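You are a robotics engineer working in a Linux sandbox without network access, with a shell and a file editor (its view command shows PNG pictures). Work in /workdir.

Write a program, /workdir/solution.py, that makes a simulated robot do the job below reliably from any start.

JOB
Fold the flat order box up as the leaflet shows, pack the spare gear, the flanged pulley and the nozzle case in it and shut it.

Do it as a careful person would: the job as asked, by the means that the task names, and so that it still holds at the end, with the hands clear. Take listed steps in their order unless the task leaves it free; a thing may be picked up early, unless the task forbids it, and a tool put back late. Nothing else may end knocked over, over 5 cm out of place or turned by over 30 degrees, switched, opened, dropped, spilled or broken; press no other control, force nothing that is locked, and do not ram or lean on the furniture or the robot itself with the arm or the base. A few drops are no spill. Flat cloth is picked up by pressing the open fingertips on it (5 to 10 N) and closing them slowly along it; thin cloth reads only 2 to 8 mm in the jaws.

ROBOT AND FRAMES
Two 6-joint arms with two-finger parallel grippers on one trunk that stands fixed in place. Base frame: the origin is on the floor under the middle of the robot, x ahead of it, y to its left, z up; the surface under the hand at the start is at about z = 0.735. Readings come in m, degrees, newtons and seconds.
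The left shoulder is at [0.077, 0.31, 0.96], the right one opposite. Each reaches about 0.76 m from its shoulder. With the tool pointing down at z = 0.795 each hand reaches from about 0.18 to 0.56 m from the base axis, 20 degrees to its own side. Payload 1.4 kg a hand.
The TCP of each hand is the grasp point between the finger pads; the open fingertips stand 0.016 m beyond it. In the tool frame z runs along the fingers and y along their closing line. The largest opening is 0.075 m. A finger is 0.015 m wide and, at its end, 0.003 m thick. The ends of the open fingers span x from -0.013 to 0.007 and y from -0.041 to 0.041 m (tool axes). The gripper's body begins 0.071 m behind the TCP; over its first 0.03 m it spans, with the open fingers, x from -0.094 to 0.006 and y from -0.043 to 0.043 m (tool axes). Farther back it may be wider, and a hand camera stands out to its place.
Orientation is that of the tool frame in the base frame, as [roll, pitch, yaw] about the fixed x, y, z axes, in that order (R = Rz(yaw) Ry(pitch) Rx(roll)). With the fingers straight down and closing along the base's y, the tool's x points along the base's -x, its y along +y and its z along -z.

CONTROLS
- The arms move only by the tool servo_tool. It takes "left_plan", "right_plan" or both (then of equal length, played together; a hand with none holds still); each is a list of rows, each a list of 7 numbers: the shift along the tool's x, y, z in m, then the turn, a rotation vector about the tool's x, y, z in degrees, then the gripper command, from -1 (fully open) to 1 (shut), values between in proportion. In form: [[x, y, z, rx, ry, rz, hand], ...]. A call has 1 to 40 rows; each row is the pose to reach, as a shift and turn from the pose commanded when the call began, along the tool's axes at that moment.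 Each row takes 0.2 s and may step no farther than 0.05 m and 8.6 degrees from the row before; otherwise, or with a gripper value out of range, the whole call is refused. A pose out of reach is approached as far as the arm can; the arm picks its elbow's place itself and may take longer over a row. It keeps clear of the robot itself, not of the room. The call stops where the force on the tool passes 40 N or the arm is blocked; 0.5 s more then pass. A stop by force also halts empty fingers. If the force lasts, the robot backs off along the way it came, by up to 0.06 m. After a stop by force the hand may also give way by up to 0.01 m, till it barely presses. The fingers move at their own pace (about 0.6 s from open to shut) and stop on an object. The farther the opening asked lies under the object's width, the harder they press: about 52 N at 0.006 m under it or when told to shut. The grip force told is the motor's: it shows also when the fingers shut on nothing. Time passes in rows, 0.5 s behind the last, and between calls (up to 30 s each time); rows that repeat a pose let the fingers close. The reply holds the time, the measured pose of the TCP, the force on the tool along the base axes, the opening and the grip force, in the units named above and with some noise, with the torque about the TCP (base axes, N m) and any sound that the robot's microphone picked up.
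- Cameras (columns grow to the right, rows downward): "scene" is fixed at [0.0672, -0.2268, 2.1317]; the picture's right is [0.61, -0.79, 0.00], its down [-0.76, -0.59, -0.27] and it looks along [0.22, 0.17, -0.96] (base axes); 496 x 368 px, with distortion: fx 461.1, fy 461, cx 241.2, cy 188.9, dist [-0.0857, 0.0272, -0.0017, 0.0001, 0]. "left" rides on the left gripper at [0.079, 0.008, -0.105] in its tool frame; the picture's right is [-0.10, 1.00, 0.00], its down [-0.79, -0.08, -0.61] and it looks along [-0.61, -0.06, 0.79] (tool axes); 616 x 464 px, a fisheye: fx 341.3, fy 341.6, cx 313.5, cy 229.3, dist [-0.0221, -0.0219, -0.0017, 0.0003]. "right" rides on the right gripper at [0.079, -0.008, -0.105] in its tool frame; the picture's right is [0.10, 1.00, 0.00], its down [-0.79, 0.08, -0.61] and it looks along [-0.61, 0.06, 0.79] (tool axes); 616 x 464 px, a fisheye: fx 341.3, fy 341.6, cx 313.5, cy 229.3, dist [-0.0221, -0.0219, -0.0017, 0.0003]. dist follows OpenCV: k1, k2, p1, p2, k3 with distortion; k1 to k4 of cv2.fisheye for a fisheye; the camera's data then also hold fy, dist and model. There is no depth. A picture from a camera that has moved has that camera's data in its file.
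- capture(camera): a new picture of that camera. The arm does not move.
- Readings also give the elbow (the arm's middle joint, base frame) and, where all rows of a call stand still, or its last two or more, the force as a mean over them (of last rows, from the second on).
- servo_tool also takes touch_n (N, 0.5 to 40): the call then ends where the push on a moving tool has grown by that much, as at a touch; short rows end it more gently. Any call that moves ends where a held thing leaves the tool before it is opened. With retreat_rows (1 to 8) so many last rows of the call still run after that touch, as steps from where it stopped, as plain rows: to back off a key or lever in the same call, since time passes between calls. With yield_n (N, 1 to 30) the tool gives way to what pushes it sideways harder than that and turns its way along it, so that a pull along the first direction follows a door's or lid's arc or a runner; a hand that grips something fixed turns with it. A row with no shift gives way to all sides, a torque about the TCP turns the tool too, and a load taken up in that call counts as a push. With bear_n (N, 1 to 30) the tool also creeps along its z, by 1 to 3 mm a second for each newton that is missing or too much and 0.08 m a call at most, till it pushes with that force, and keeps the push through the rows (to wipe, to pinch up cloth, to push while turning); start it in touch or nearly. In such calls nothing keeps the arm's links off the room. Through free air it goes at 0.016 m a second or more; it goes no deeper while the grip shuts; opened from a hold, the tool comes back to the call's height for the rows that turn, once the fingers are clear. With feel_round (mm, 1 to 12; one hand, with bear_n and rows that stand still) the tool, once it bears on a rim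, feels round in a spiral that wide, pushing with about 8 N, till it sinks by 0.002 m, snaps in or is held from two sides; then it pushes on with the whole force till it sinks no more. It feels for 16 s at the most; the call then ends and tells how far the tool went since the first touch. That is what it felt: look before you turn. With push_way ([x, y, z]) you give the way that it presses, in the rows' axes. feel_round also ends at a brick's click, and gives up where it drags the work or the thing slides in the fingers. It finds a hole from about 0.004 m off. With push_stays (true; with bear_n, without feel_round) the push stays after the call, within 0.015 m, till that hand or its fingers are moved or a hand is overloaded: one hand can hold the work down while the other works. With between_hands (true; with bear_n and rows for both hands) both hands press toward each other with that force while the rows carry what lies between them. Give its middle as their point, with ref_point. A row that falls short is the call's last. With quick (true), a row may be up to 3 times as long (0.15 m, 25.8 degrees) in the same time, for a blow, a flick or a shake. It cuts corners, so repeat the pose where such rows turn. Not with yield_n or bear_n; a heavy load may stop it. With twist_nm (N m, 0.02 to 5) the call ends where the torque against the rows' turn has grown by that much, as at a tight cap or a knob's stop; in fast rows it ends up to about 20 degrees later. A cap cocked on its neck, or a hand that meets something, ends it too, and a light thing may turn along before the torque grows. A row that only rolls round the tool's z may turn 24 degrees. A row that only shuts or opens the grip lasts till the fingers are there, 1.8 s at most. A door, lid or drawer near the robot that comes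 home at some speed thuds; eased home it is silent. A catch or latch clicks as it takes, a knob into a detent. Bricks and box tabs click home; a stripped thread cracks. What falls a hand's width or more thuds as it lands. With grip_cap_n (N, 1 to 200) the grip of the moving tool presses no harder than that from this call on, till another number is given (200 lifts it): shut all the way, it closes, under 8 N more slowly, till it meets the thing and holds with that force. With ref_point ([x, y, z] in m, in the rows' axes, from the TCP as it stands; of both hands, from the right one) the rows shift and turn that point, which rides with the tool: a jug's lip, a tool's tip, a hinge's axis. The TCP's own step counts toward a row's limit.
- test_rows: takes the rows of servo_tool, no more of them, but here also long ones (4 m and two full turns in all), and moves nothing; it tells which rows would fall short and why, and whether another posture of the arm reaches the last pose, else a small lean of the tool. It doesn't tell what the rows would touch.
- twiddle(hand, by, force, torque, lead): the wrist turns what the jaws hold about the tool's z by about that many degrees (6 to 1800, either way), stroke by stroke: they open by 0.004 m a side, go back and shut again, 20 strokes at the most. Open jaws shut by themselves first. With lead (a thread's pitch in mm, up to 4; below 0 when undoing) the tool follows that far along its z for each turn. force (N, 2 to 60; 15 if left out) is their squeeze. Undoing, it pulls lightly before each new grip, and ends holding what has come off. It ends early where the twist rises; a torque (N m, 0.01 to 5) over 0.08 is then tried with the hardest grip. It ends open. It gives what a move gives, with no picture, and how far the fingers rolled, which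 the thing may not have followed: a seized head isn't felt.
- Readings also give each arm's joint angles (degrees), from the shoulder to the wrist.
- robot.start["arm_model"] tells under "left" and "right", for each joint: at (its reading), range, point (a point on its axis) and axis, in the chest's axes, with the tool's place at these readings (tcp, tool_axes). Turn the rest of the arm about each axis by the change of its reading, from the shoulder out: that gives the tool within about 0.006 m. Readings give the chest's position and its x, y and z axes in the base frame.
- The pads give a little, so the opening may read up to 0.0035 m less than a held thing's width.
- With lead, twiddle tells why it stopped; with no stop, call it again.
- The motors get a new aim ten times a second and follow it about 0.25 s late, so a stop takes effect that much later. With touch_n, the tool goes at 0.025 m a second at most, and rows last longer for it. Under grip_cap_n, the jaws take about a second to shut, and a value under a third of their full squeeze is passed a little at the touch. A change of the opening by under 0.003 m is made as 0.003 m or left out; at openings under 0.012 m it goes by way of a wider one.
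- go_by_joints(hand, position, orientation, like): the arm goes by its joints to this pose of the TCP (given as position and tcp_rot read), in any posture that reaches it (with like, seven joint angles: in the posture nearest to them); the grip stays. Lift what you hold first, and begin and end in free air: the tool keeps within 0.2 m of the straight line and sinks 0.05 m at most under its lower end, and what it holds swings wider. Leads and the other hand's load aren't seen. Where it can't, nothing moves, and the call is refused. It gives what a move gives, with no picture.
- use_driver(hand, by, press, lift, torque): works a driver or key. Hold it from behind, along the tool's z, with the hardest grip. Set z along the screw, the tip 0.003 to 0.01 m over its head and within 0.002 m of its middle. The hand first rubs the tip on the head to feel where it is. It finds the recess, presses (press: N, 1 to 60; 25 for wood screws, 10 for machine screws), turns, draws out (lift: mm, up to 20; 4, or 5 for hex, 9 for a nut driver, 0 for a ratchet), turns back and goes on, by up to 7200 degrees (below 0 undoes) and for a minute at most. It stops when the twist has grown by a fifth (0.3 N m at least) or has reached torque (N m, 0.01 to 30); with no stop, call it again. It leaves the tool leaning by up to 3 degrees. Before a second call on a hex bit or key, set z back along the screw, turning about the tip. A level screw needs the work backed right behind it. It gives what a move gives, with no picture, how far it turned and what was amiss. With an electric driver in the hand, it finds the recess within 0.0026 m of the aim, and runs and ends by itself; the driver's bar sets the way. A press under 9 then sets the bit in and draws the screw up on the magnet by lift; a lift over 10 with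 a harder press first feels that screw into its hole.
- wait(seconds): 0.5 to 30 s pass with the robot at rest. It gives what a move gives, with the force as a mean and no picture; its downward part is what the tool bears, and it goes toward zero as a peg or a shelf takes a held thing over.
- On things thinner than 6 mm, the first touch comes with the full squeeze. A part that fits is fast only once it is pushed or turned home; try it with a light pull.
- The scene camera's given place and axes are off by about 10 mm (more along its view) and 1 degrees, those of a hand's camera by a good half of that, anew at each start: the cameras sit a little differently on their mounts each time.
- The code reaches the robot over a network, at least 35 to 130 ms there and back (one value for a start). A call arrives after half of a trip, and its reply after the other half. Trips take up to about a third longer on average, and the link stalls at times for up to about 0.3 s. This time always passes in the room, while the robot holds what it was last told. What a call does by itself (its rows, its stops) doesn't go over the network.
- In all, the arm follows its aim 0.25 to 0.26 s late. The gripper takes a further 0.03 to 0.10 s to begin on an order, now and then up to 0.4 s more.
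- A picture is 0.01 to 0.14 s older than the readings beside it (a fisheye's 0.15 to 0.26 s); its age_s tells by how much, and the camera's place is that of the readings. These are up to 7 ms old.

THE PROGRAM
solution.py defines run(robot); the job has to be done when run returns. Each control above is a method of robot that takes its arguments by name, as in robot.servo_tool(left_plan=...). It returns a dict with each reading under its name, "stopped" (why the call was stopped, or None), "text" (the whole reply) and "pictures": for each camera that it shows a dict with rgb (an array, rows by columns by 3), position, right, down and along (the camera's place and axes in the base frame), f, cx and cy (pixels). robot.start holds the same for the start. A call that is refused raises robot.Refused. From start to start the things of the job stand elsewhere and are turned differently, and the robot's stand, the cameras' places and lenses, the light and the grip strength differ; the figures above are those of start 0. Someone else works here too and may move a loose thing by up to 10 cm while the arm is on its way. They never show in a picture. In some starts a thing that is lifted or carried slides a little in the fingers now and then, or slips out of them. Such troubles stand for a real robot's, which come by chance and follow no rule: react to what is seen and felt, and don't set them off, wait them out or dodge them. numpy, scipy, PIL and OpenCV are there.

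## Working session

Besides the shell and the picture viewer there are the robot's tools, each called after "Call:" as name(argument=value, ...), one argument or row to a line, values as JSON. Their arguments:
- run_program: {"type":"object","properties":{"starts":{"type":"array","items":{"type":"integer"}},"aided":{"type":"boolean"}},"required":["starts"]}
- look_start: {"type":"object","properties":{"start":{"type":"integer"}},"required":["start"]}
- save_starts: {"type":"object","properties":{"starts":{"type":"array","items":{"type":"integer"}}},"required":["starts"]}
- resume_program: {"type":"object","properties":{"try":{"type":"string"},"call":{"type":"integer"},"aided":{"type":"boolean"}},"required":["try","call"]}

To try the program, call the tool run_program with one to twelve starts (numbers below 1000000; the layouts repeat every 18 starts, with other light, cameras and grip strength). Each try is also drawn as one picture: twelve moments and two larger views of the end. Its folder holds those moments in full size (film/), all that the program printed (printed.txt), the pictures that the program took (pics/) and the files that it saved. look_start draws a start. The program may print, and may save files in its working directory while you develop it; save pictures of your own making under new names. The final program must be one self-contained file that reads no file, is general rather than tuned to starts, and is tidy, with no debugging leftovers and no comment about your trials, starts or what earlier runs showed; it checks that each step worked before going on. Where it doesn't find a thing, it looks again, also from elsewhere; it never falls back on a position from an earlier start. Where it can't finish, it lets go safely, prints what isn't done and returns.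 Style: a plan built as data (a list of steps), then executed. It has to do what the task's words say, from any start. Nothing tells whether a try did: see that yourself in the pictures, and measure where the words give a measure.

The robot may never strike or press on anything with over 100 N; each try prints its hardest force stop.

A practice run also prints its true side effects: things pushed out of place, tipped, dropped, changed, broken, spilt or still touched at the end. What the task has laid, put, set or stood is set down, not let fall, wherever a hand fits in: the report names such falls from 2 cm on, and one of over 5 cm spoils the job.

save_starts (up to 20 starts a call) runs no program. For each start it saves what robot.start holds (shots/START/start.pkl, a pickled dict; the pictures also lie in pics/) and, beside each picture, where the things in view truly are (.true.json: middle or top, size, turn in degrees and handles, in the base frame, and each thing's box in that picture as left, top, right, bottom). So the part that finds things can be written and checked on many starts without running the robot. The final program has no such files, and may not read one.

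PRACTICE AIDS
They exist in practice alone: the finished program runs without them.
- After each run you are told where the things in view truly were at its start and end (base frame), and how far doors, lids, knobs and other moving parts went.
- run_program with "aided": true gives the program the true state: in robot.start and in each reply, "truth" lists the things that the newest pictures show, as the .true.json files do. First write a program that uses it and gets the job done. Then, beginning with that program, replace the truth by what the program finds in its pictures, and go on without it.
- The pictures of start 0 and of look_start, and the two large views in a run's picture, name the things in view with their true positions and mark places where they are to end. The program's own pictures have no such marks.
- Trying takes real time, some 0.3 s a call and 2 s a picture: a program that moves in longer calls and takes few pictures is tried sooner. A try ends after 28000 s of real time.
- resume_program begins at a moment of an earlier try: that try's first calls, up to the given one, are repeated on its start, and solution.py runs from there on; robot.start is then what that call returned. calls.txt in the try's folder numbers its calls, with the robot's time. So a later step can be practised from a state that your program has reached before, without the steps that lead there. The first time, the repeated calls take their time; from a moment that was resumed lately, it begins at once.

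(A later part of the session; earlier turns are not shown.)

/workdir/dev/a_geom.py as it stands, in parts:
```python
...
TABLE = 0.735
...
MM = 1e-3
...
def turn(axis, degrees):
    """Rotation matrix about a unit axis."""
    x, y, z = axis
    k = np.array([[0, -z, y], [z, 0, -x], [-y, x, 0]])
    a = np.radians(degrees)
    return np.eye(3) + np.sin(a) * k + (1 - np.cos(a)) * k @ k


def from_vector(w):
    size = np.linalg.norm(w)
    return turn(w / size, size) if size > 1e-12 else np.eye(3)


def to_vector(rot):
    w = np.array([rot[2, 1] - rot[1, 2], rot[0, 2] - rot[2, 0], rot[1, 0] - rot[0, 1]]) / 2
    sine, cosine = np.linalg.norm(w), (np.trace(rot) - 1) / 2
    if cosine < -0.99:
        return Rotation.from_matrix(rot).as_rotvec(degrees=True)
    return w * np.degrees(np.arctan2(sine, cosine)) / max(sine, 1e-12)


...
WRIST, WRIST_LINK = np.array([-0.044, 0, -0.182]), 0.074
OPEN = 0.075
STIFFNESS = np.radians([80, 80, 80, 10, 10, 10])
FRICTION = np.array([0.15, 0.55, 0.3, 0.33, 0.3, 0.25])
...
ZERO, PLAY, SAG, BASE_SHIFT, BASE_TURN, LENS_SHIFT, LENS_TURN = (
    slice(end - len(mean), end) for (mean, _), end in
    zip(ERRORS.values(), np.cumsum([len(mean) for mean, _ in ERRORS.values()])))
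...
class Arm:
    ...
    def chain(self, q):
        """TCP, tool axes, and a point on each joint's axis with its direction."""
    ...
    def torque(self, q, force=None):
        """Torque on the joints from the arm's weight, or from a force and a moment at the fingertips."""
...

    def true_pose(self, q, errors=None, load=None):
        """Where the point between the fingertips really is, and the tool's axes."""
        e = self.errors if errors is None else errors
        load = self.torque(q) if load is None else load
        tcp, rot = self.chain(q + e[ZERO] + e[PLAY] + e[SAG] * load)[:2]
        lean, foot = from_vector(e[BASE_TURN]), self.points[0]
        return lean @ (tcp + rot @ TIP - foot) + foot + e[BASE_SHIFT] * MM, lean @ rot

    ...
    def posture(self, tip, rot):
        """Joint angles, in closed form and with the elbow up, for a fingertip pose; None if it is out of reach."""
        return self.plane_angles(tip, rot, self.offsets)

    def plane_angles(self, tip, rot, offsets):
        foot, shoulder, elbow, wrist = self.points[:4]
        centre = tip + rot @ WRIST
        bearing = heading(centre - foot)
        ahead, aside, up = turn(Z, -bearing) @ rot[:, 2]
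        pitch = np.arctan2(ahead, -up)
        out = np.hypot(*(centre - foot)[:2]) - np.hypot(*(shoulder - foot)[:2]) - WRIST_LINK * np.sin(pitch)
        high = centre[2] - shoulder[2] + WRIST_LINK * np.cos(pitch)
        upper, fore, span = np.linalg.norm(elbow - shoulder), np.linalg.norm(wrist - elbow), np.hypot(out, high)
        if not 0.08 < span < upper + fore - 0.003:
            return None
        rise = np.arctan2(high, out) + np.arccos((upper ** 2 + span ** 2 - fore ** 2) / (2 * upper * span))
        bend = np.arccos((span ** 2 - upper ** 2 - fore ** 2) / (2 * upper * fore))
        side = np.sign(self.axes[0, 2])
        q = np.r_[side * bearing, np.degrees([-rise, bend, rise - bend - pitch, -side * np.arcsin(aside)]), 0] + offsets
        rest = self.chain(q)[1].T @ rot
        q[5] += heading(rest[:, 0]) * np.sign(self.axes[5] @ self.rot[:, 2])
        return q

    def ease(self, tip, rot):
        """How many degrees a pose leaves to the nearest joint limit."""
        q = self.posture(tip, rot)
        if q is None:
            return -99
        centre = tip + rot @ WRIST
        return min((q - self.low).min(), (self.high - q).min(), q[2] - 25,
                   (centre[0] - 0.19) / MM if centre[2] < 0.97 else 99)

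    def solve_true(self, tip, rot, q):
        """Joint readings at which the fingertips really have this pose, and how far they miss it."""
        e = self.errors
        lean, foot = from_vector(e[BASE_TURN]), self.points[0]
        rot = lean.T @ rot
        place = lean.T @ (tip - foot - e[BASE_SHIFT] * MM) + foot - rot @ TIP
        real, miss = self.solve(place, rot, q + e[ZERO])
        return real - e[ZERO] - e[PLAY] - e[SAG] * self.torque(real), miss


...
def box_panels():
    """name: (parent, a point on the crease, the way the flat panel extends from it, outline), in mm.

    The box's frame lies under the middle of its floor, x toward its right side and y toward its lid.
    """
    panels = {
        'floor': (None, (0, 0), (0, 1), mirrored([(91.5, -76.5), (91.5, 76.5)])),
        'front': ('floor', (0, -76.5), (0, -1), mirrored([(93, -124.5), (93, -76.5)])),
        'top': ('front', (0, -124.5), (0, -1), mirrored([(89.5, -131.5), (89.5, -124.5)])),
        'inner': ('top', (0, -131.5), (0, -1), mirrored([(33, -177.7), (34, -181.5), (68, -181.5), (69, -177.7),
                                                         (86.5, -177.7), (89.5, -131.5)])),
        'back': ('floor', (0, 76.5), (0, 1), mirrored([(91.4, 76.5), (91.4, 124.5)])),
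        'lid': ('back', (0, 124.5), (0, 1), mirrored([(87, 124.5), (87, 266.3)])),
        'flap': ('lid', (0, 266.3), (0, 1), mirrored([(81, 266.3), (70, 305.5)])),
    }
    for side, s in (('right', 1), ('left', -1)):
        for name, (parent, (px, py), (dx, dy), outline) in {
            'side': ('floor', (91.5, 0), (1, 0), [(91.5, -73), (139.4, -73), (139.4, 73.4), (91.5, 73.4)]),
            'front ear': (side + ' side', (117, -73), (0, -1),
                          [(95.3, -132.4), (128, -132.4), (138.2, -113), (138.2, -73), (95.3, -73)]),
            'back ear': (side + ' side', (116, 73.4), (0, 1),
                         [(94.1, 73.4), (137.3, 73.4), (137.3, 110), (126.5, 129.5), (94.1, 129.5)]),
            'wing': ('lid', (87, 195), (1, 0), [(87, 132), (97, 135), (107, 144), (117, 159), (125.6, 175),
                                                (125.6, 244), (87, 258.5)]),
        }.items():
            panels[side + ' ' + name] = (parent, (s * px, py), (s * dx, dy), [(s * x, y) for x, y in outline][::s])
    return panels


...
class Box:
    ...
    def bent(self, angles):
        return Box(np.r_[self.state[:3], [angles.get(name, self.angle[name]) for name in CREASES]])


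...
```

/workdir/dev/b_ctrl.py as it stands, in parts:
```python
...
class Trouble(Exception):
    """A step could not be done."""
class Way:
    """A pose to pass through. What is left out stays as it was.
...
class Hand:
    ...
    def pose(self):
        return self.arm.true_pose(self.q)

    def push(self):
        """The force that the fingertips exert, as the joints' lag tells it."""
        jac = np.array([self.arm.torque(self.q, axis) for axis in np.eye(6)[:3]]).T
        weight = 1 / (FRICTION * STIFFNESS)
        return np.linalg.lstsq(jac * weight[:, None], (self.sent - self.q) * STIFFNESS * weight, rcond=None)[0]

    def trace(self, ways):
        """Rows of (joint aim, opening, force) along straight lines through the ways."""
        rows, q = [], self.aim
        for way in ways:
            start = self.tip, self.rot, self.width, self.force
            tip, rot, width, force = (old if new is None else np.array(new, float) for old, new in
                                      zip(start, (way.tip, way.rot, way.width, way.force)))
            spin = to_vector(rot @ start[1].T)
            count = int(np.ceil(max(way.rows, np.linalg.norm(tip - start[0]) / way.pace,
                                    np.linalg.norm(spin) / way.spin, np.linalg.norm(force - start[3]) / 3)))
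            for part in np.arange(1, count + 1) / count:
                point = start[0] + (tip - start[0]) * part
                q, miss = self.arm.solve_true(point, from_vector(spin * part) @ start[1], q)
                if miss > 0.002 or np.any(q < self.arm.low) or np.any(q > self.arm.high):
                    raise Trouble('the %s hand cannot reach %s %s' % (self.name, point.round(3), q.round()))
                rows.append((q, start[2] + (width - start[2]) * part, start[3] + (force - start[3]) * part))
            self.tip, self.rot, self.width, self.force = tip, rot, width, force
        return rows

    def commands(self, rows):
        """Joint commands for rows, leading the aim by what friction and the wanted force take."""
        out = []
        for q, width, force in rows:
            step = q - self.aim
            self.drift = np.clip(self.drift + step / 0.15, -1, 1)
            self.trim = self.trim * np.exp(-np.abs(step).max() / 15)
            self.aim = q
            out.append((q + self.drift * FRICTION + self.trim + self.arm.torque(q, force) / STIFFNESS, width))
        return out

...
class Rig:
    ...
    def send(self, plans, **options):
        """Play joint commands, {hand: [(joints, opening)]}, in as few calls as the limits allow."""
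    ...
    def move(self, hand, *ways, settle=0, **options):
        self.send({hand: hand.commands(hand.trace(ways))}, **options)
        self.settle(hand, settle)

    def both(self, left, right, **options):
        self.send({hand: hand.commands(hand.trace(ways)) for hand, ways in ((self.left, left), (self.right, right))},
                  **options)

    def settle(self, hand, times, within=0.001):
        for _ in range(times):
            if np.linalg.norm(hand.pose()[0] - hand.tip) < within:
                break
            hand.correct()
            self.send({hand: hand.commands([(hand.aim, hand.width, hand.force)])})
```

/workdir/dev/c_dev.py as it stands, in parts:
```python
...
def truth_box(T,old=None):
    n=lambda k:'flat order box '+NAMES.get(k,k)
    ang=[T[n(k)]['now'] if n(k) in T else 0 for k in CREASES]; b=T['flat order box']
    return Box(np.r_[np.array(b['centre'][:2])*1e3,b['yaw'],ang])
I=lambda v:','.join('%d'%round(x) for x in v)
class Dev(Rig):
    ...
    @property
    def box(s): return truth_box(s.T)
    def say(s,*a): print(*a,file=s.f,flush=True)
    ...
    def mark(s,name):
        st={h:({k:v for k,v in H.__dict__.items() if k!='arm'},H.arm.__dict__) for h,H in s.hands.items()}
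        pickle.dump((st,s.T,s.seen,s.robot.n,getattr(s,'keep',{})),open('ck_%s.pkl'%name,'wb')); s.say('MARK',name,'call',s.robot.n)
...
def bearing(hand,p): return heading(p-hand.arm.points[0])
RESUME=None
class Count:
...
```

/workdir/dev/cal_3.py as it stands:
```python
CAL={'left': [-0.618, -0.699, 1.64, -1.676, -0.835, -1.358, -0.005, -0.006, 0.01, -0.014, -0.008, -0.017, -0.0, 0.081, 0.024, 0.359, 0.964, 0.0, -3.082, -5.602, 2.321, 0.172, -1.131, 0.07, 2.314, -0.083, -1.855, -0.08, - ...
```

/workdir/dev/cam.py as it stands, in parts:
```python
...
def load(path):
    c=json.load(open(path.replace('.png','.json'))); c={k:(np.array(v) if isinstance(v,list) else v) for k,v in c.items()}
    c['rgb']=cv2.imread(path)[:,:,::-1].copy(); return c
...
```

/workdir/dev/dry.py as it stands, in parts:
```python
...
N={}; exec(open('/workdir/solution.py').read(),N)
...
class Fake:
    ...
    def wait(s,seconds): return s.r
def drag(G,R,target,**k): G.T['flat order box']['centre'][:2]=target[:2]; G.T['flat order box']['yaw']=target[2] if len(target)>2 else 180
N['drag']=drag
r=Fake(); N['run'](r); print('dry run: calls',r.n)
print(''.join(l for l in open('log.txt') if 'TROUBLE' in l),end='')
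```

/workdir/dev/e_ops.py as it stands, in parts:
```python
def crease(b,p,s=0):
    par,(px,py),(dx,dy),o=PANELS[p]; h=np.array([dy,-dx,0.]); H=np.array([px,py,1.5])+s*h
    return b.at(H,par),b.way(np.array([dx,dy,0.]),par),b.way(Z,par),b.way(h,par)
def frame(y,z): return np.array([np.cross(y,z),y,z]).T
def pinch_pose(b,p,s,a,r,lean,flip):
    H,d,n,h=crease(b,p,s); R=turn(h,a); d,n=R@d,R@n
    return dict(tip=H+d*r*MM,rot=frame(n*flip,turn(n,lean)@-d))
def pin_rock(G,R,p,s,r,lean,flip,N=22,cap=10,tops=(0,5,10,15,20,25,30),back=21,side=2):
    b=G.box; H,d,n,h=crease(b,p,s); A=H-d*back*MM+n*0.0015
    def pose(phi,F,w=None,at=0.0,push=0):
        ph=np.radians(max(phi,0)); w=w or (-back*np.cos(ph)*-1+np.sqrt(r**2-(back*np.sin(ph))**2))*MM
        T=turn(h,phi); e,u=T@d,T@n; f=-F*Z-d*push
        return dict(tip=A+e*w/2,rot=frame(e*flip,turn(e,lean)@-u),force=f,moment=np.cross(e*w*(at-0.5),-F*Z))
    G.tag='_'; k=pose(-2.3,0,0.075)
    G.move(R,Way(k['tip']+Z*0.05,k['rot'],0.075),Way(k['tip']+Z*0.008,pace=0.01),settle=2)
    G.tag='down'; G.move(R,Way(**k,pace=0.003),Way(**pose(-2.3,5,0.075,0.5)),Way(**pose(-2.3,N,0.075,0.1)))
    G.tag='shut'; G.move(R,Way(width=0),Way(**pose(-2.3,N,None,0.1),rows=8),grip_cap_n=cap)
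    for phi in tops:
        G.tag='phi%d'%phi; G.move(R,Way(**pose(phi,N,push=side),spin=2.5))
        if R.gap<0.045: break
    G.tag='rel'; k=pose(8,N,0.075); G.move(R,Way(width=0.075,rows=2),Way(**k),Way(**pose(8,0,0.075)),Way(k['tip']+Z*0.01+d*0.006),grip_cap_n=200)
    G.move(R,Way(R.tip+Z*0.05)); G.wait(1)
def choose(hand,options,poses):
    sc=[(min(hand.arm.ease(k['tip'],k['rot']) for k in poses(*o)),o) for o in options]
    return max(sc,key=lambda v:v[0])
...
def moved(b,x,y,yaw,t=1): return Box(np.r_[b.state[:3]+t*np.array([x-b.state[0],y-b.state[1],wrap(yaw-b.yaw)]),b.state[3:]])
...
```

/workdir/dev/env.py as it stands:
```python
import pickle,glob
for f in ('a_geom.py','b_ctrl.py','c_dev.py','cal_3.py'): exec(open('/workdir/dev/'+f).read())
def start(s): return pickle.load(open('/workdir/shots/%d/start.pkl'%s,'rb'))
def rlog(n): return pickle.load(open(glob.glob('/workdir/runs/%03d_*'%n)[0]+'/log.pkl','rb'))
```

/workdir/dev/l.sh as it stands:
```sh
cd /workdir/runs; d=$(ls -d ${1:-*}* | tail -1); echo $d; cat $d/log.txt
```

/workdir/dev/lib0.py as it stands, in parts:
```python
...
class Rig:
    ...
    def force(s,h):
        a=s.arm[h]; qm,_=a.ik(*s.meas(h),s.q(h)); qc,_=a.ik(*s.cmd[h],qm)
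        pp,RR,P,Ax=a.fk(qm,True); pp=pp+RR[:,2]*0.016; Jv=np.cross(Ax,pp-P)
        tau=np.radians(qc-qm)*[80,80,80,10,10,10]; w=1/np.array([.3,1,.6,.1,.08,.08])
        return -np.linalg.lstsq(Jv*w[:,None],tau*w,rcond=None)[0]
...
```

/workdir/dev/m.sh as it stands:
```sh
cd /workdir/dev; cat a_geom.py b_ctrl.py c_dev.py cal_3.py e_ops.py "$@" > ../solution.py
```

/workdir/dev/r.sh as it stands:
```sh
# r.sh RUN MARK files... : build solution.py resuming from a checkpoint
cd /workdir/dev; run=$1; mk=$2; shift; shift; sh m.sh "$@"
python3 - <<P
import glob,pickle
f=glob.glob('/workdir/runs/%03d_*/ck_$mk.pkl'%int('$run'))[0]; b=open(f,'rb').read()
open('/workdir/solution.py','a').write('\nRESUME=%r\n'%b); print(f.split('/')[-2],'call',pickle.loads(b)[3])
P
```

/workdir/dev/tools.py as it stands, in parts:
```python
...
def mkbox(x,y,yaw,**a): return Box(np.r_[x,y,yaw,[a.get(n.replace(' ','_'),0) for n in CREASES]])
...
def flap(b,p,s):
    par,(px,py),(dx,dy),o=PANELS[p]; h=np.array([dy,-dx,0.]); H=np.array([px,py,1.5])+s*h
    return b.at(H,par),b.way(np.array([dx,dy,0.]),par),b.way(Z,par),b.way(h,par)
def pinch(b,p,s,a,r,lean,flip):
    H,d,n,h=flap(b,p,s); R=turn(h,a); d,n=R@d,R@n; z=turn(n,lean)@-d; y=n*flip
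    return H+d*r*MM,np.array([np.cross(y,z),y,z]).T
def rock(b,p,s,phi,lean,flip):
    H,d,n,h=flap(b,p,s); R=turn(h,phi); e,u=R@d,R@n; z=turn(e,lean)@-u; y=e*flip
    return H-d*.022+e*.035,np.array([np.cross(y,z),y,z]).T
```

```bash
cd /workdir; python3 - <<'P'
s=open('dev/a_geom.py').read()
a=s.index("        centre = tip + rot @ WRIST\n        return min((q"); b=s.index("    def solve_true")
s=s[:a]+'''        centres = np.vstack([tip + BULK[:, :3] @ rot.T, self.chain(q)[2][3]])
        ahead, _, above = centres.T - np.r_[BULK[:, 3], 0.04]
        room = min(np.maximum(ahead - TRUNK_FRONT, above - TRUNK_TOP).min(), above.min() - TABLE)
        return min((q - self.low).min(), (self.high - q).min(), q[2] - 25, room / MM)

'''+s[b:]
s=s.replace('"""How many degrees a pose leaves to the nearest joint limit."""','"""What a pose leaves to the nearest joint limit in degrees, or to the trunk or the table in mm."""')
s=s.replace("OPEN = 0.075\n","""BULK = np.array([[79, 0, -125, 26], [-44, 0, -182, 36], [-84, 35, -100, 12], [-84, -35, -100, 12],
                 [0, 35, -100, 12], [0, -35, -100, 12]]) * MM
TRUNK_FRONT, TRUNK_TOP = 0.17, 0.9
OPEN = 0.075
""")
open('dev/a_geom.py','w').write(s)
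exec(open('dev/tools.py').read()); import json
A=ARMS['right']
for k in range(18):
    t=[t for t in json.load(open('shots/%d/pics/000_scene.true.json'%k))['things'] if t['name']=='flat order box']
    t=t[0]; b=mkbox(t['centre'][0]*1e3,t['centre'][1]*1e3,t['yaw']); p='right side'; e=mkbox(430,-170,115)
    r=max((min(A.ease(*rock(b,p,s,a,l,f)) for a in(0,33)),s,l,f) for s in(-50,0,50) for l in(-15,0,15) for f in(1,-1))
    def ent(s,l,f):
        t,R=pinch(b,p,s,35,35,l,f); d=flap(b,p,s)[1]; return A.ease(t+d*.025+Z*.02,R)
    q=max((min([ent(s,l,f)]+[A.ease(*pinch(e,p,s,a,25,l,f)) for a in(90,)]),s,l,f) for s in(-50,0,50) for l in(-45,-30,-15,0,15,30,45) for f in(1,-1))
    print(k,b.state[:3],'%d %d %d %d'%r,'|','%d %d %d %d'%q)
P
```

```text
0 [ 456. -183.  148.] 37 -50 -15 1 | 29 50 0 -1
1 [ 484. -169.  158.] 24 -50 -15 1 | 29 50 0 -1
2 [ 485. -198. -174.] 11 50 -15 -1 | -8 0 -15 -1
3 [ 489. -182.  177.] 14 0 -15 -1 | 0 0 -15 -1
4 [ 455. -156.  155.] 33 -50 -15 1 | 17 50 0 -1
5 [ 478. -170. -178.] 14 50 -15 -1 | 0 -50 -30 -1
6 [ 477. -163.  147.] 36 -50 -15 1 | 30 0 0 -1
7 [ 505. -191.  164.] 14 -50 -15 1 | 25 -50 -15 -1
8 [ 460. -178. -176.] 17 50 -15 -1 | -11 -50 45 -1
9 [ 451. -170.  173.] 20 -50 -15 1 | -16 -50 -30 -1
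10 [ 480. -173.  167.] 18 -50 -15 1 | 13 0 -15 -1
11 [ 470. -181.  169.] 18 -50 -15 1 | 5 0 -15 -1
12 [ 458. -189. -150.] 17 0 15 1 | -6 -50 0 -1
13 [ 487. -176. -174.] 10 50 -15 -1 | -5 -50 -30 -1
14 [ 471. -171.  150.] 34 -50 -15 1 | 29 50 0 -1
15 [ 471. -177.  166.] 20 -50 -15 1 | 11 0 -15 -1
16 [ 483. -194.  169.] 18 -50 -15 -1 | 10 0 -15 -1
17 [ 455. -176.  153.] 34 -50 -15 1 | 25 50 0 -1
```

```bash
cd /workdir; python3 - <<'P'
s=open('dev/e_ops.py').read()
a=s.index('def pin_rock'); b=s.index('def choose')
s=s[:a]+'''def pin_pose(b,p,s,lean,flip,back,phi,w,F=0,at=0.0,push=0):
    H,d,n,h=crease(b,p,s); A=H-d*back*MM+n*0.0015; T=turn(h,phi); e,u=T@d,T@n
    return dict(tip=A+e*w/2,rot=frame(e*flip,turn(e,lean)@-u),force=-F*Z-d*push,moment=np.cross(e*w*(at-0.5),-F*Z))
def pin_rock(G,R,p,r,spots=(-45,0,45),N=22,cap=10,top=33,side=2,stages=2,least=0.03):
    b=G.box; back=69-r
    m,(s,lean,flip)=choose(R,product(spots,(-15,-8,0,8,15),(1,-1)),lambda *o:[pin_pose(b,p,*o,back,a,0.07) for a in(0,top)],lambda s,l,f:abs(l)*0.4,25); G.say('pin',p,m,s,lean,flip)
    P=lambda *a,**k:pin_pose(b,p,s,lean,flip,back,*a,**k); d=crease(b,p,s)[1]
    G.tag='_'; k=P(-2.3,0.075)
    G.move(R,Way(k['tip']+Z*0.07,k['rot'],0.075),Way(k['tip']+Z*0.008,pace=0.012),settle=2)
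    G.move(R,Way(**k,pace=0.003),Way(**P(-2.3,0.075,5,0.5)),Way(**P(-2.3,0.075,N,0.1)))
    for st in range(stages):
        G.tag='shut'; G.move(R,Way(width=least),Way(**P(-2.3,0.068,N,0.1),rows=6),grip_cap_n=cap)
        w=R.gap; a0=np.arccos(np.clip((w/MM-back)/r,-1,1))*0+np.radians(G.box.angle[p]); e0=np.arctan2(r*np.sin(a0),back+r*np.cos(a0))
        def width(phi):
            e=e0+np.radians(phi); return (back*np.cos(e)+np.sqrt(r**2-(back*np.sin(e))**2))*np.cos(e0)*MM
        for pp in ((0,5,10,15),(20,25),(29,top)):
            G.tag='phi%d'%pp[-1]; G.move(R,*[Way(**P(a,width(a),N,push=side),spin=2.5) for a in pp])
        G.tag='rel'; G.move(R,Way(width=0.075,**P(top,0.075,N),rows=3),Way(**P(-2.3,0.075,N,0.1)),grip_cap_n=200)
    G.move(R,Way(**P(0,0.075,0)),Way(k['tip']+Z*0.07+d*0.004)); G.wait(1)
'''+s[b:]
s=s.replace('''def choose(hand,options,poses):
    sc=[(min(hand.arm.ease(k['tip'],k['rot']) for k in poses(*o)),o) for o in options]''','''def choose(hand,options,poses,cost=lambda *o:0,enough=99):
    sc=[(min(enough,*(hand.arm.ease(k['tip'],k['rot']) for k in poses(*o)))-cost(*o),o) for o in options]''')
s+='''
def grasp(G,R,p,s,lean,flip,el,r=25,w=0.045):
    b=G.box; a=b.angle[p]; k=pinch_pose(b,p,s,el,r,lean,flip); t=pinch_pose(b,p,s,a,r+8,0,1)['tip']+k['rot'][:,2]*0.008
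    G.tag='_'; G.move(R,Way(t-k['rot'][:,2]*0.045,k['rot'],w),settle=1); G.move(R,Way(t,pace=0.01))
    G.tag='pinch'; G.move(R,Way(width=0,**k,rows=3),Way(rows=3))
def overfold(G,R,p,mid,end,top=158,r=25,spots=(-50,0,50)):
    b=G.box; e=moved(b,*mid); f2=moved(b,*end); a=b.angle[p]
    m,(s,l,f,el)=choose(R,product(spots,(-30,-15,0,15,30),(1,-1),(a+5,a+20)),lambda s,l,f,el:[pinch_pose(b,p,s,el,r,l,f)]+[pinch_pose(e,p,s,a,r,l,f) for a in(90,125,top)]+[pinch_pose(f2,p,s,90,r,l,f)],lambda s,l,f,el:abs(l)*0.1+(el-a)*0.2,20)
    G.say('over',m,s,l,f,el); grasp(G,R,p,s,l,f,el,r); P=lambda b,a,F:dict(pinch_pose(b,p,s,a,r,l,f),force=[0,0,-F])
    G.tag='carry'; G.move(R,*[Way(**P(moved(b,*mid,t),el+(90-el)*t,1),spin=4) for t in np.linspace(0,1,8)])
    for aa in((105,120,130,140),(150,top)):
        G.tag='over%d'%aa[-1]; G.move(R,*[Way(**P(e,a,2)) for a in aa])
    G.say('rot',to_vector(R.rot@R.pose()[1].T))
    G.tag='back'; G.move(R,*[Way(**P(e,a,1)) for a in(140,120,100,85)],*[Way(**P(moved(e,*end,t),85,1),spin=4) for t in np.linspace(0,1,8)],Way(force=[0,0,0]),Way(width=0.03,rows=3)); G.move(R,Way(R.tip+Z*0.06)); G.wait(2)
'''
open('dev/e_ops.py','w').write(s)
P
cat > dev/p9.py <<'E'
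def prog(G,L,R):
    pin_rock(G,R,'right side',48); G.mark('a')
    overfold(G,R,'right side',(440,-170,130),(430,-160,150)); G.mark('b')
    pin_rock(G,R,'left side',48,N=19,cap=9); G.mark('c')
    overfold(G,R,'left side',(430,-160,150),(420,-140,180)); G.mark('d')
E
sh dev/m.sh p9.py; python3 dev/dry.py; grep -E "^(pin|over) " /tmp/dry/log.txt
```

```text
dry run: calls 15
TROUBLE the right hand cannot reach [ 0.3 -0.2  0.8] [-18.  52. 172. -92.  54.  79.]
pin right side 8.605755220740605 -45 0 -1
over -55.78859609788563 -50 30 1 20.0
```

```bash
cd /workdir; python3 - <<'P'
s=open('dev/c_dev.py').read()
s=s.replace("    def box(s): return truth_box(s.T)","    def box(s): return getattr(s,'fake',None) or truth_box(s.T)\n    def expect(s,b):\n        if DRY: s.fake=b")
s=s.replace("RESUME=None","RESUME=None; DRY=False")
open('dev/c_dev.py','w').write(s)
s=open('dev/dry.py').read()
s=s.replace("N['drag']=drag","N['drag']=drag; N['DRY']=True")
s=s.replace("if 'TROUBLE' in l)","if 'TROUBLE' in l or l.startswith('#'))")
open('dev/dry.py','w').write(s)
s=open('dev/e_ops.py').read()
s=s.replace("d*0.004)); G.wait(1)","d*0.004)); G.wait(1); G.expect(b.bent({p:55}))").replace("Z*0.06)); G.wait(2)","Z*0.06)); G.wait(2); G.expect(f2.bent({p:83}))").replace("G.say('pin'","G.say('#pin'").replace("G.say('over'","G.say('#over'")
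open('dev/e_ops.py','w').write(s)
P
sh dev/m.sh p9.py; python3 dev/dry.py
```

```text
dry run: calls 15
#pin right side 8.605755220740605 -45 0 -1
#over 0.09794825342007929 -50 15 -1 60.0
TROUBLE the right hand cannot reach [ 0.4 -0.2  0.8] [  3.  17. 125.  38.  82. 123.]
```

```bash
cd /workdir; cat >> dev/tools.py <<'E'
exec(open('/workdir/dev/e_ops.py').read())
def why(h,k):
    A=ARMS[h]; tip,rot=(k['tip'],k['rot']) if isinstance(k,dict) else k; q=A.posture(tip,rot)
    if q is None: return 'far'
    c=np.vstack([tip+BULK[:,:3]@rot.T,A.chain(q)[2][3]]); a,_,u=c.T-np.r_[BULK[:,3],0.04]
    return 'q %s trunk %d table %d'%(I(q),np.maximum(a-TRUNK_FRONT,u-TRUNK_TOP).min()/MM,(u.min()-TABLE)/MM)
E
python3 - <<'P'
exec(open('dev/tools.py').read())
p='right side'
for f in(1,-1):
  for b,a in((mkbox(489,-182,177),60),(mkbox(440,-170,130),90),(mkbox(440,-170,130),125),(mkbox(440,-170,130),158)):
    print(f,a,why('right',pinch_pose(b,p,0,a,25,0,f)),'|',why('right',pinch_pose(b,p,0,a,25,15,f)),'|',why('right',pinch_pose(b,p,0,a,25,-15,f)))
P
```

```text
1 60 q 20,19,150,-17,101,110 trunk 49 table 80 | q 9,23,152,-28,81,101 trunk 49 table 58 | q 30,21,142,0,119,122 trunk 62 table 77
1 90 q 31,30,117,33,90,171 trunk 112 table 114 | q 29,23,135,7,87,170 trunk 86 table 89 | q 32,41,97,57,92,172 trunk 134 table 100
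1 125 q 13,45,100,52,59,148 trunk 162 table 71 | q 10,38,119,26,52,154 trunk 135 table 51 | q 15,57,79,75,67,144 trunk 191 table 69
1 158 q 3,78,65,93,42,117 trunk 200 table 3 | q 1,68,89,68,31,125 trunk 168 table -5 | q 7,95,28,119,53,113 trunk 233 table 2
-1 60 q 36,25,137,-7,108,-55 trunk 62 table 80 | q 28,20,147,-21,92,-63 trunk 46 table 77 | q 41,34,124,11,121,-45 trunk 87 table 58
-1 90 q 33,45,90,45,90,-7 trunk 124 table 114 | q 32,33,111,21,88,-8 trunk 101 table 100 | q 33,61,64,70,92,-6 trunk 151 table 89
-1 125 q 18,60,71,64,58,-27 trunk 179 table 71 | q 15,47,95,38,52,-21 trunk 148 table 69 | q 21,80,36,93,64,-31 trunk 212 table 51
-1 158 far | q 6,79,57,82,27,-48 trunk 176 table 2 | far
```

```bash
cd /workdir; sed -i 's/above.min() - TABLE)$/3 * (above.min() - TABLE) + 0.015)/' dev/a_geom.py; cat > dev/p9.py <<'E'
def prog(G,L,R):
    pin_rock(G,R,'right side',48); G.mark('a')
    overfold(G,R,'right side',(430,-170,120),(430,-160,150),top=156); G.mark('b')
    pin_rock(G,R,'left side',48,N=19,cap=9); G.mark('c')
    overfold(G,R,'left side',(430,-160,150),(420,-140,180),top=156); G.mark('d')
E
sh dev/m.sh p9.py; python3 dev/dry.py
```

```text
dry run: calls 15
#pin right side 8.605755220740605 -45 0 -1
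#over 17.5 -50 15 -1 60.0
TROUBLE the right hand cannot reach [ 0.4 -0.2  0.8] [  3.  17. 125.  38.  82. 123.]
```

```bash
cd /workdir; python3 - <<'P'
s=open('dev/b_ctrl.py').read()
s=s.replace('''    def commands(self, rows):''','''    def sweep(self, tip, rot, width):
        """Rows that take the joints evenly to a pose, for long ways through free air."""
        goal = self.arm.posture(tip, rot)
        if goal is None:
            raise Trouble('the %s hand cannot reach %s' % (self.name, tip.round(3)))
        goal = np.clip(self.arm.solve_true(tip, rot, goal)[0], self.arm.low, self.arm.high)
        count = int(np.ceil(max(1, np.abs((goal - self.aim) / [4, 4, 6, 7, 7, 7]).max())))
        rows = [(self.aim + (goal - self.aim) * part, width, np.zeros(6)) for part in np.arange(1, count + 1) / count]
        self.tip, self.rot, self.width, self.force = tip, rot, width, np.zeros(6)
        return rows

    def route(self, tip, rot, width, height):
        """Rows that rise to a height, cross over and come down to a pose."""
        rows = self.trace([Way(self.tip + Z * max(0, height - self.tip[2]), force=[0, 0, 0], pace=0.03)])
        start, self.aim = self.aim, rows[-1][0]
        rows += self.sweep(tip + Z * max(0, height - tip[2]), rot, width)
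        self.aim = rows[-1][0]
        rows += self.trace([Way(tip, pace=0.02)])
        self.aim = start
        return rows

    def commands(self, rows):''')
s=s.replace('''    def both(self''','''    def travel(self, hand, tip, rot, width, height=TABLE + 0.085, settle=0):
        self.send({hand: hand.commands(hand.route(np.array(tip), rot, width, height))})
        self.settle(hand, settle)

    def both(self''')
open('dev/b_ctrl.py','w').write(s)
s=open('dev/e_ops.py').read()
s=s.replace("G.move(R,Way(k['tip']+Z*0.07,k['rot'],0.075),Way(k['tip']+Z*0.008,pace=0.012),settle=2)","G.travel(R,k['tip']+Z*0.01,k['rot'],0.075,settle=2)")
s=s.replace("G.move(R,Way(t-k['rot'][:,2]*0.045,k['rot'],w),settle=1)","G.travel(R,t-k['rot'][:,2]*0.04,k['rot'],w,settle=1)")
open('dev/e_ops.py','w').write(s)
P
sh dev/m.sh p9.py; python3 dev/dry.py
```

```text
dry run: calls 48
#pin right side 8.605755220740605 -45 0 -1
#over 17.5 -50 15 -1 60.0
#pin left side 25.0 0 0 -1
#over 14.5 0 -15 1 75.0
```

Call:
run_program(
  starts=[3],
  aided=true,
)

```text
start 3: the program ran to its end; ended at 54 s after 18 calls; force stops 1, the hardest at 47 N; side effects: none; picture: runs/029_start3/film.png
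truly, at the start (base frame, m): flat order box middle [0.489, -0.182, 0.736], turned 177.0 degrees; spare gear middle [0.403, 0.12, 0.754], turned -78.0 degrees; flat order box inside top [0.489, -0.184, 0.738], turned 177.0 degrees; flanged pulley middle [0.484, 0.138, 0.754], turned -78.0 degrees; nozzle case middle [0.565, 0.156, 0.754], turned -74.0 degrees; flat order box right side middle [0.373, -0.176, 0.736], turned to 0.0 degrees (shut 90.0, open 0.0); flat order box right front ear middle [0.379, -0.074, 0.736], turned to -0.0 degrees (shut 90.0, open 0.0); flat order box right back ear middle [0.368, -0.276, 0.736], turned to 0.0 degrees (shut 90.0, open 0.0); flat order box front wall middle [0.494, -0.082, 0.736], turned to -0.0 degrees (shut 90.0, open 0.0); flat order box wall top middle [0.496, -0.054, 0.736], turned to -0.0 degrees (shut 90.0, open 0.0); flat order box inner wall middle [0.497, -0.028, 0.736], turned to 0.0 degrees (shut 90.0, open 0.0); flat order box back wall middle [0.483, -0.283, 0.736], turned to -0.0 degrees (shut 90.0, open 0.0); flat order box right lid wing middle [0.373, -0.376, 0.736], turned to 0.0 degrees (shut 90.0, open 0.0); flat order box lid middle [0.478, -0.378, 0.736], turned to 0.0 degrees (shut 90.0, open 0.0); flat order box left side middle [0.604, -0.189, 0.736], turned to 0.0 degrees (shut 90.0, open 0.0); flat order box left front ear middle [0.61, -0.087, 0.736], turned to -0.0 degrees (shut 90.0, open 0.0)
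truly, at the end (base frame, m): flat order box middle [0.498, -0.184, 0.736], turned 177.0 degrees; spare gear middle [0.403, 0.12, 0.754], turned -78.0 degrees; flat order box inside top [0.498, -0.186, 0.738], turned 177.0 degrees; flanged pulley middle [0.484, 0.138, 0.754], turned -78.0 degrees; nozzle case middle [0.565, 0.156, 0.754], turned -74.0 degrees; flat order box right side middle [0.384, -0.178, 0.746], turned to 22.6 degrees (shut 90.0, open 0.0); flat order box right back ear middle [0.379, -0.278, 0.746], turned to 0.1 degrees (shut 90.0, open 0.0); flat order box back wall middle [0.492, -0.285, 0.736], turned to 0.0 degrees (shut 90.0, open 0.0); flat order box right front ear middle [0.39, -0.075, 0.746], turned to -0.0 degrees (shut 90.0, open 0.0); flat order box right lid wing middle [0.381, -0.377, 0.737], turned to 0.0 degrees (shut 90.0, open 0.0); flat order box lid middle [0.487, -0.38, 0.737], turned to -0.0 degrees (shut 90.0, open 0.0); flat order box front wall middle [0.503, -0.083, 0.737], turned to 0.3 degrees (shut 90.0, open 0.0); flat order box wall top middle [0.505, -0.056, 0.737], turned to -0.0 degrees (shut 90.0, open 0.0); flat order box inner wall middle [0.506, -0.029, 0.737], turned to -0.0 degrees (shut 90.0, open 0.0); flat order box left side middle [0.613, -0.19, 0.737], turned to 0.1 degrees (shut 90.0, open 0.0); flat order box left back ear middle [0.607, -0.291, 0.737], turned to 0.2 degrees (shut 90.0, open 0.0)
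truly, parts that move: flat order box right side turns from 90 (shut) to 0 (open) degrees: 0 at the start, 0 to 59.8 on the way, 22.6 at the end; flat order box right front ear turns from 90 (shut) to 0 (open) degrees: -0 at the start, -0 to -0 on the way, -0 at the end; flat order box right back ear turns from 90 (shut) to 0 (open) degrees: 0 at the start, 0 to 0.1 on the way, 0.1 at the end; flat order box front wall turns from 90 (shut) to 0 (open) degrees: -0 at the start, -0 to 0.3 on the way, 0.3 at the end; flat order box wall top turns from 90 (shut) to 0 (open) degrees: -0 at the start, -0 to -0 on the way, -0 at the end; flat order box inner wall turns from 90 (shut) to 0 (open) degrees: 0 at the start, 0 to 0 on the way, -0 at the end; flat order box back wall turns from 90 (shut) to 0 (open) degrees: -0 at the start, -0 to 0.4 on the way, 0 at the end; flat order box right lid wing turns from 90 (shut) to 0 (open) degrees: 0 at the start, 0 to 0 on the way, 0 at the end
```

```bash
cd /workdir; sh dev/l.sh
```

```text
029_start3
#pin right side 8.605755220740605 -45 0 -1
shut r 111,48,-2 e -9,-3,3 F 2.3,0.2,-19.2 w68 rs=2 @487,-182,736 177 t0
phi15 r 102,46,9 e -1,-1,3 F 0.2,0.7,-16.6 w66 rs=25
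phi25 r 98,46,13 e 0,-1,4 F -0.4,0.4,-18.0 w63 rs=39
phi33 r 95,46,16 e 0,-1,5 F -0.7,0.2,-18.8 w60 rs=50
rel r 128,47,0 e -14,-3,2 F 1.6,-0.0,-21.4 w75 rs=21 @495,-183,736 177 t0
shut r 117,47,-1 e -7,-3,3 F 2.3,0.5,-18.9 w51 rs=22 @494,-184,736 177 t0
phi15 r 108,46,7 e -2,-3,4 F 0.1,0.2,-18.1 w47 rs=43
phi25 r 108,46,9 e -4,-3,6 F -0.6,0.2,-18.0 w41 rs=52 @496,-184,736 177 t0
phi33 r 106,46,11 e -4,-3,8 F -1.7,0.3,-17.0 w41 rs=60
rel r 135,48,1 e -20,-4,1 F 1.2,-0.5,-23.4 w75 rs=23
rel r 123,43,71 e -2,1,1 F 0.2,0.4,1.8 w75 rs=23 @498,-184,736 177 t0
wait rs=23
MARK a call 14
#over -1.0328509660873473 -50 0 -1 42.6
   !! ['stopped in row 4 (right hand): the force on the tool passed its limit at 47 N (the readings are from after the stop); the commanded pose is now the measured one']
TROUBLE a move was stopped: stopped in row 4 (right hand): the force on the tool passed its limit at 47 N (the readings are from after the stop); the commanded pose is now the measured one
snap scene rs=23
```

```bash
cd /workdir; python3 - <<'P'
s=open('dev/a_geom.py').read()
s=s.replace('''    def true_pose(self, q, errors=None, load=None):''','''    def load(self, q, force):
        """Torque on the joints from the arm's weight while the fingertips exert a force."""
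        return self.torque(q) - self.torque(q, force)

    def true_pose(self, q, errors=None, load=None):''')
s=s.replace("def solve_true(self, tip, rot, q):","def solve_true(self, tip, rot, q, force=np.zeros(6)):").replace("e[SAG] * self.torque(real), miss","e[SAG] * self.load(real, force), miss")
open('dev/a_geom.py','w').write(s)
s=open('dev/b_ctrl.py').read()
s=s.replace("        return self.arm.true_pose(self.q)\n\n    def push","        return self.arm.true_pose(self.q, load=self.arm.load(self.q, self.force))\n\n    def push")
s=s.replace('''                point = start[0] + (tip - start[0]) * part
                q, miss = self.arm.solve_true(point, from_vector(spin * part) @ start[1], q)''','''                point, effort = start[0] + (tip - start[0]) * part, start[3] + (force - start[3]) * part
                q, miss = self.arm.solve_true(point, from_vector(spin * part) @ start[1], q, effort)''').replace("start[3] + (force - start[3]) * part))","effort))")
s=s.replace('''        return np.linalg.lstsq(jac * weight[:, None], (self.sent - self.q) * STIFFNESS * weight, rcond=None)[0]''','''        extra = (self.sent - self.q) * STIFFNESS - self.arm.torque(self.q, self.force)
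        return self.force[:3] + np.linalg.lstsq(jac * weight[:, None], extra * weight, rcond=None)[0]''')
open('dev/b_ctrl.py','w').write(s)
s=open('dev/e_ops.py').read()
a=s.index('def pin_rock'); b=s.index('def choose')
s=s[:a]+'''def pin_rock(G,R,p,r,spots=(-45,0,45),N=22,cap=10,top=33,side=2,least=0.03):
    b=G.box; a0=np.radians(b.angle[p]); back=np.sqrt(69**2-(r*np.sin(a0))**2*0)-r*np.cos(a0)
    m,(s,lean,flip)=choose(R,product(spots,(-15,-8,0,8,15),(1,-1)),lambda *o:[pin_pose(b,p,*o,back,a,0.07) for a in(0,top)],lambda s,l,f:abs(l)*0.4,25); G.say('#pin',p,m,s,lean,flip)
    P=lambda *a,**k:pin_pose(b,p,s,lean,flip,back,*a,**k); d=crease(b,p,s)[1]
    G.tag='_'; k=P(-2.3,0.075); e0=np.arctan2(r*np.sin(a0),back+r*np.cos(a0))
    G.travel(R,k['tip']+Z*(0.012+r*MM*np.sin(a0)),k['rot'],0.075,settle=2)
    G.move(R,Way(k['tip']+Z*0.005,pace=0.006),Way(**k,pace=0.003),Way(**P(-2.3,0.075,5,0.5)),Way(**P(-2.3,0.075,N,0.1)))
    G.tag='shut'; G.move(R,Way(width=least),Way(**P(-2.3,0.068,N,0.1),rows=5),grip_cap_n=cap)
    def width(phi):
        e=e0+np.radians(phi); return (back*np.cos(e)+np.sqrt(r**2-(back*np.sin(e))**2))*np.cos(e0)*MM
    for pp in ((0,5,10,15),(20,25),(29,top)):
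        G.tag='phi%d'%pp[-1]; G.move(R,*[Way(**P(a,width(a),N,push=side),spin=2.5) for a in pp])
    G.tag='rel'; G.move(R,Way(width=0.075,force=[0,0,0]),Way(R.tip-R.rot[:,2]*0.02+Z*0.04),grip_cap_n=200)
    G.expect(b.bent({p:22 if a0<0.1 else 55}))
'''+s[b:]
open('dev/e_ops.py','w').write(s)
P
cat > dev/p9.py <<'E'
def prog(G,L,R):
    pin_rock(G,R,'right side',48); pin_rock(G,R,'right side',48); G.mark('a')
    if G.box.angle['right side']<35: return
    overfold(G,R,'right side',(430,-170,120),(430,-160,150),top=156); G.mark('b')
    pin_rock(G,R,'left side',48,N=19,cap=9); pin_rock(G,R,'left side',48,N=19,cap=9); G.mark('c')
    if G.box.angle['left side']<35: return
    overfold(G,R,'left side',(430,-160,150),(420,-140,180),top=156); G.mark('d')
E
sh dev/m.sh p9.py; python3 dev/dry.py
```

```text
command out of reach right [ 411.  -223.7  828.5] [ 3.  53.6 69.4 88.3 84.7 99.8]
dry run: calls 9
#pin right side 8.605755220740605 -45 0 -1
#pin right side 7.82263118846636 -45 0 -1
TROUBLE the right hand cannot reach [ 0.4 -0.2  0.8] [  3.  53.  69.  89.  85. 100.]
```

```bash
cd /workdir; python3 - <<'P'
s=open('dev/e_ops.py').read()
s=s.replace("Way(R.tip-R.rot[:,2]*0.02+Z*0.04),grip_cap_n=200)","Way(R.tip+Z*0.045+d*0.005,P(10,0.07)['rot']),grip_cap_n=200)")
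open('dev/e_ops.py','w').write(s)
P
sh dev/m.sh p9.py; python3 dev/dry.py
```

```text
dry run: calls 54
#pin right side 8.605755220740605 -45 0 -1
#pin right side 7.82263118846636 -45 0 -1
#over 17.5 -50 15 -1 60.0
#pin left side 25.0 0 0 -1
#pin left side 25.0 0 0 -1
#over 14.5 0 -15 1 75.0
```

Call:
run_program(
  starts=[3],
  aided=true,
)

```text
start 3: the program ran to its end; ended at 46 s after 15 calls; force stops 0; side effects: none; picture: runs/030_start3/film.png
truly, at the start (base frame, m): flat order box middle [0.489, -0.182, 0.736], turned 177.0 degrees; spare gear middle [0.403, 0.12, 0.754], turned -78.0 degrees; flat order box inside top [0.489, -0.184, 0.738], turned 177.0 degrees; flanged pulley middle [0.484, 0.138, 0.754], turned -78.0 degrees; nozzle case middle [0.565, 0.156, 0.754], turned -74.0 degrees; flat order box right side middle [0.373, -0.176, 0.736], turned to 0.0 degrees (shut 90.0, open 0.0); flat order box right front ear middle [0.379, -0.074, 0.736], turned to -0.0 degrees (shut 90.0, open 0.0); flat order box right back ear middle [0.368, -0.276, 0.736], turned to 0.0 degrees (shut 90.0, open 0.0); flat order box front wall middle [0.494, -0.082, 0.736], turned to -0.0 degrees (shut 90.0, open 0.0); flat order box wall top middle [0.496, -0.054, 0.736], turned to -0.0 degrees (shut 90.0, open 0.0); flat order box inner wall middle [0.497, -0.028, 0.736], turned to 0.0 degrees (shut 90.0, open 0.0); flat order box back wall middle [0.483, -0.283, 0.736], turned to -0.0 degrees (shut 90.0, open 0.0); flat order box right lid wing middle [0.373, -0.376, 0.736], turned to 0.0 degrees (shut 90.0, open 0.0); flat order box lid middle [0.478, -0.378, 0.736], turned to 0.0 degrees (shut 90.0, open 0.0); flat order box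 left side middle [0.604, -0.189, 0.736], turned to 0.0 degrees (shut 90.0, open 0.0); flat order box left front ear middle [0.61, -0.087, 0.736], turned to -0.0 degrees (shut 90.0, open 0.0)
truly, at the end (base frame, m): flat order box middle [0.503, -0.184, 0.736], turned 176.0 degrees; spare gear middle [0.403, 0.12, 0.754], turned -78.0 degrees; flat order box inside top [0.503, -0.186, 0.738], turned 176.0 degrees; flanged pulley middle [0.484, 0.138, 0.754], turned -78.0 degrees; nozzle case middle [0.565, 0.156, 0.754], turned -74.0 degrees; flat order box right side middle [0.392, -0.177, 0.749], turned to 32.1 degrees (shut 90.0, open 0.0); flat order box right back ear middle [0.385, -0.277, 0.749], turned to 0.1 degrees (shut 90.0, open 0.0); flat order box back wall middle [0.497, -0.285, 0.737], turned to 0.0 degrees (shut 90.0, open 0.0); flat order box right front ear middle [0.398, -0.075, 0.749], turned to 0.0 degrees (shut 90.0, open 0.0); flat order box right lid wing middle [0.386, -0.376, 0.737], turned to 0.0 degrees (shut 90.0, open 0.0); flat order box front wall middle [0.51, -0.083, 0.737], turned to 0.3 degrees (shut 90.0, open 0.0); flat order box lid middle [0.491, -0.38, 0.737], turned to -0.0 degrees (shut 90.0, open 0.0); flat order box wall top middle [0.511, -0.056, 0.737], turned to -0.0 degrees (shut 90.0, open 0.0); flat order box left side middle [0.619, -0.191, 0.737], turned to 0.2 degrees (shut 90.0, open 0.0); flat order box inner wall middle [0.513, -0.029, 0.737], turned to -0.0 degrees (shut 90.0, open 0.0); flat order box left back ear middle [0.612, -0.291, 0.737], turned to 0.2 degrees (shut 90.0, open 0.0)
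truly, parts that move: flat order box right side turns from 90 (shut) to 0 (open) degrees: 0 at the start, 0 to 67.2 on the way, 32.1 at the end; flat order box right front ear turns from 90 (shut) to 0 (open) degrees: -0 at the start, -0 to -0 on the way, 0 at the end; flat order box right back ear turns from 90 (shut) to 0 (open) degrees: 0 at the start, 0 to 0.1 on the way, 0.1 at the end; flat order box front wall turns from 90 (shut) to 0 (open) degrees: -0 at the start, -0 to 0.4 on the way, 0.3 at the end; flat order box wall top turns from 90 (shut) to 0 (open) degrees: -0 at the start, -0 to -0 on the way, -0 at the end; flat order box inner wall turns from 90 (shut) to 0 (open) degrees: 0 at the start, 0 to 0 on the way, -0 at the end; flat order box back wall turns from 90 (shut) to 0 (open) degrees: -0 at the start, -0 to 0.3 on the way, 0 at the end; flat order box right lid wing turns from 90 (shut) to 0 (open) degrees: 0 at the start, 0 to 0 on the way, 0 at the end
```

```bash
cd /workdir; sh dev/l.sh
```

```text
030_start3
#pin right side 8.605755220740605 -45 0 -1
shut r 104,45,3 e 0,0,-1 F -0.3,-0.1,-23.6 w67 rs=1 @488,-182,736 177 t0
phi15 r 102,44,13 e 1,0,-1 F -2.1,0.1,-21.0 w65 rs=25
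phi25 r 100,45,19 e -1,0,-2 F -2.2,-0.0,-21.7 w63 rs=39
phi33 r 99,45,23 e -2,0,-3 F -2.4,0.1,-21.5 w60 rs=50
rel r 109,44,65 e 0,1,1 F -0.1,0.0,-1.1 w75 rs=21 @496,-183,736 177 t0
#pin right side 6.264127703236241 -45 0 -1
shut r 101,45,3 e -1,0,-2 F -0.3,-0.1,-23.7 w65 rs=23 @494,-183,736 177 t0
phi15 r 98,44,13 e -1,1,-1 F -2.3,0.2,-20.6 w59 rs=49
phi25 r 99,44,18 e -5,1,-1 F -2.4,0.2,-21.3 w52 rs=63
phi33 r 104,44,20 e -10,0,-1 F -3.3,0.5,-20.2 w45 rs=67 @497,-184,736 177 t0
rel r 104,46,63 e -1,0,1 F -0.1,0.0,-0.6 w75 rs=32 @503,-184,736 176 t0
MARK a call 15
```

```bash
cd /workdir; python3 - <<'P'
s=open('dev/e_ops.py').read()
a=s.index('def grasp'); b=s.index('def overfold')
s=s[:a]+'''def entry(b,p,s,lean,flip,el,r,edge=48):
    k=pinch_pose(b,p,s,el,r,lean,flip); m=np.radians(el-b.angle[p]); w=(20+abs(np.tan(m))*(edge-r))*MM
    t=k['tip']-k['rot'][:,1]*flip*np.sign(m)*((edge*abs(np.sin(m))+7.5)*MM-w/2)
    drop=TABLE+0.003-(t-k['rot'][:,1]*flip*(w/2+0.0025))[2]-0.006*k['rot'][2,0]*-np.sign(k['rot'][2,0])
    t=t+k['rot'][:,2]*max(0,drop)/k['rot'][2,2]
    return dict(tip=t,rot=k['rot'],width=w),dict(tip=t-k['rot'][:,2]*(edge-r+12)*MM,rot=k['rot'],width=w),r+max(0,drop)/-k['rot'][2,2]/MM
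def grasp(G,R,p,s,lean,flip,el,r=25,edge=48):
    b=G.box; k,pre,r=entry(b,p,s,lean,flip,el,r,edge)
    G.tag='_'; G.travel(R,settle=2,**pre); G.tag='in'; G.move(R,Way(**k,pace=0.008))
    G.tag='pinch'; G.move(R,Way(width=0.008,rows=2),Way(width=0,**pinch_pose(b,p,s,el,r,lean,flip),rows=2),Way(rows=2)); return r
'''+s[b:]
s=s.replace("(a+5,a+20)),lambda s,l,f,el:[pinch_pose(b,p,s,el,r,l,f)]","(a+10,a+22)),lambda s,l,f,el:list(entry(b,p,s,l,f,el,r)[:2])").replace("grasp(G,R,p,s,l,f,el,r); P=","r=grasp(G,R,p,s,l,f,el,r); P=").replace("22 if a0<0.1 else 55","22 if a0<0.1 else 32")
open('dev/e_ops.py','w').write(s)
P
cat > dev/p9.py <<'E'
def prog(G,L,R):
    overfold(G,R,'right side',(430,-170,120),(430,-170,130),top=156); G.mark('b')
    pin_rock(G,R,'left side',48,N=19,cap=9); pin_rock(G,R,'left side',48,N=20,cap=8); G.mark('c')
    if G.box.angle['left side']<20: return
    overfold(G,R,'left side',(430,-160,140),(420,-140,180),top=156); G.mark('d')
E
sh dev/r.sh 30 a p9.py; python3 dev/dry.py
```

```text
030_start3 call 15
dry run: calls 39
#over 14.1 50 15 -1 54.1
#pin left side 25.0 0 0 -1
#pin left side 25.0 0 0 -1
#over 12.6 -50 -30 1 54.0
```

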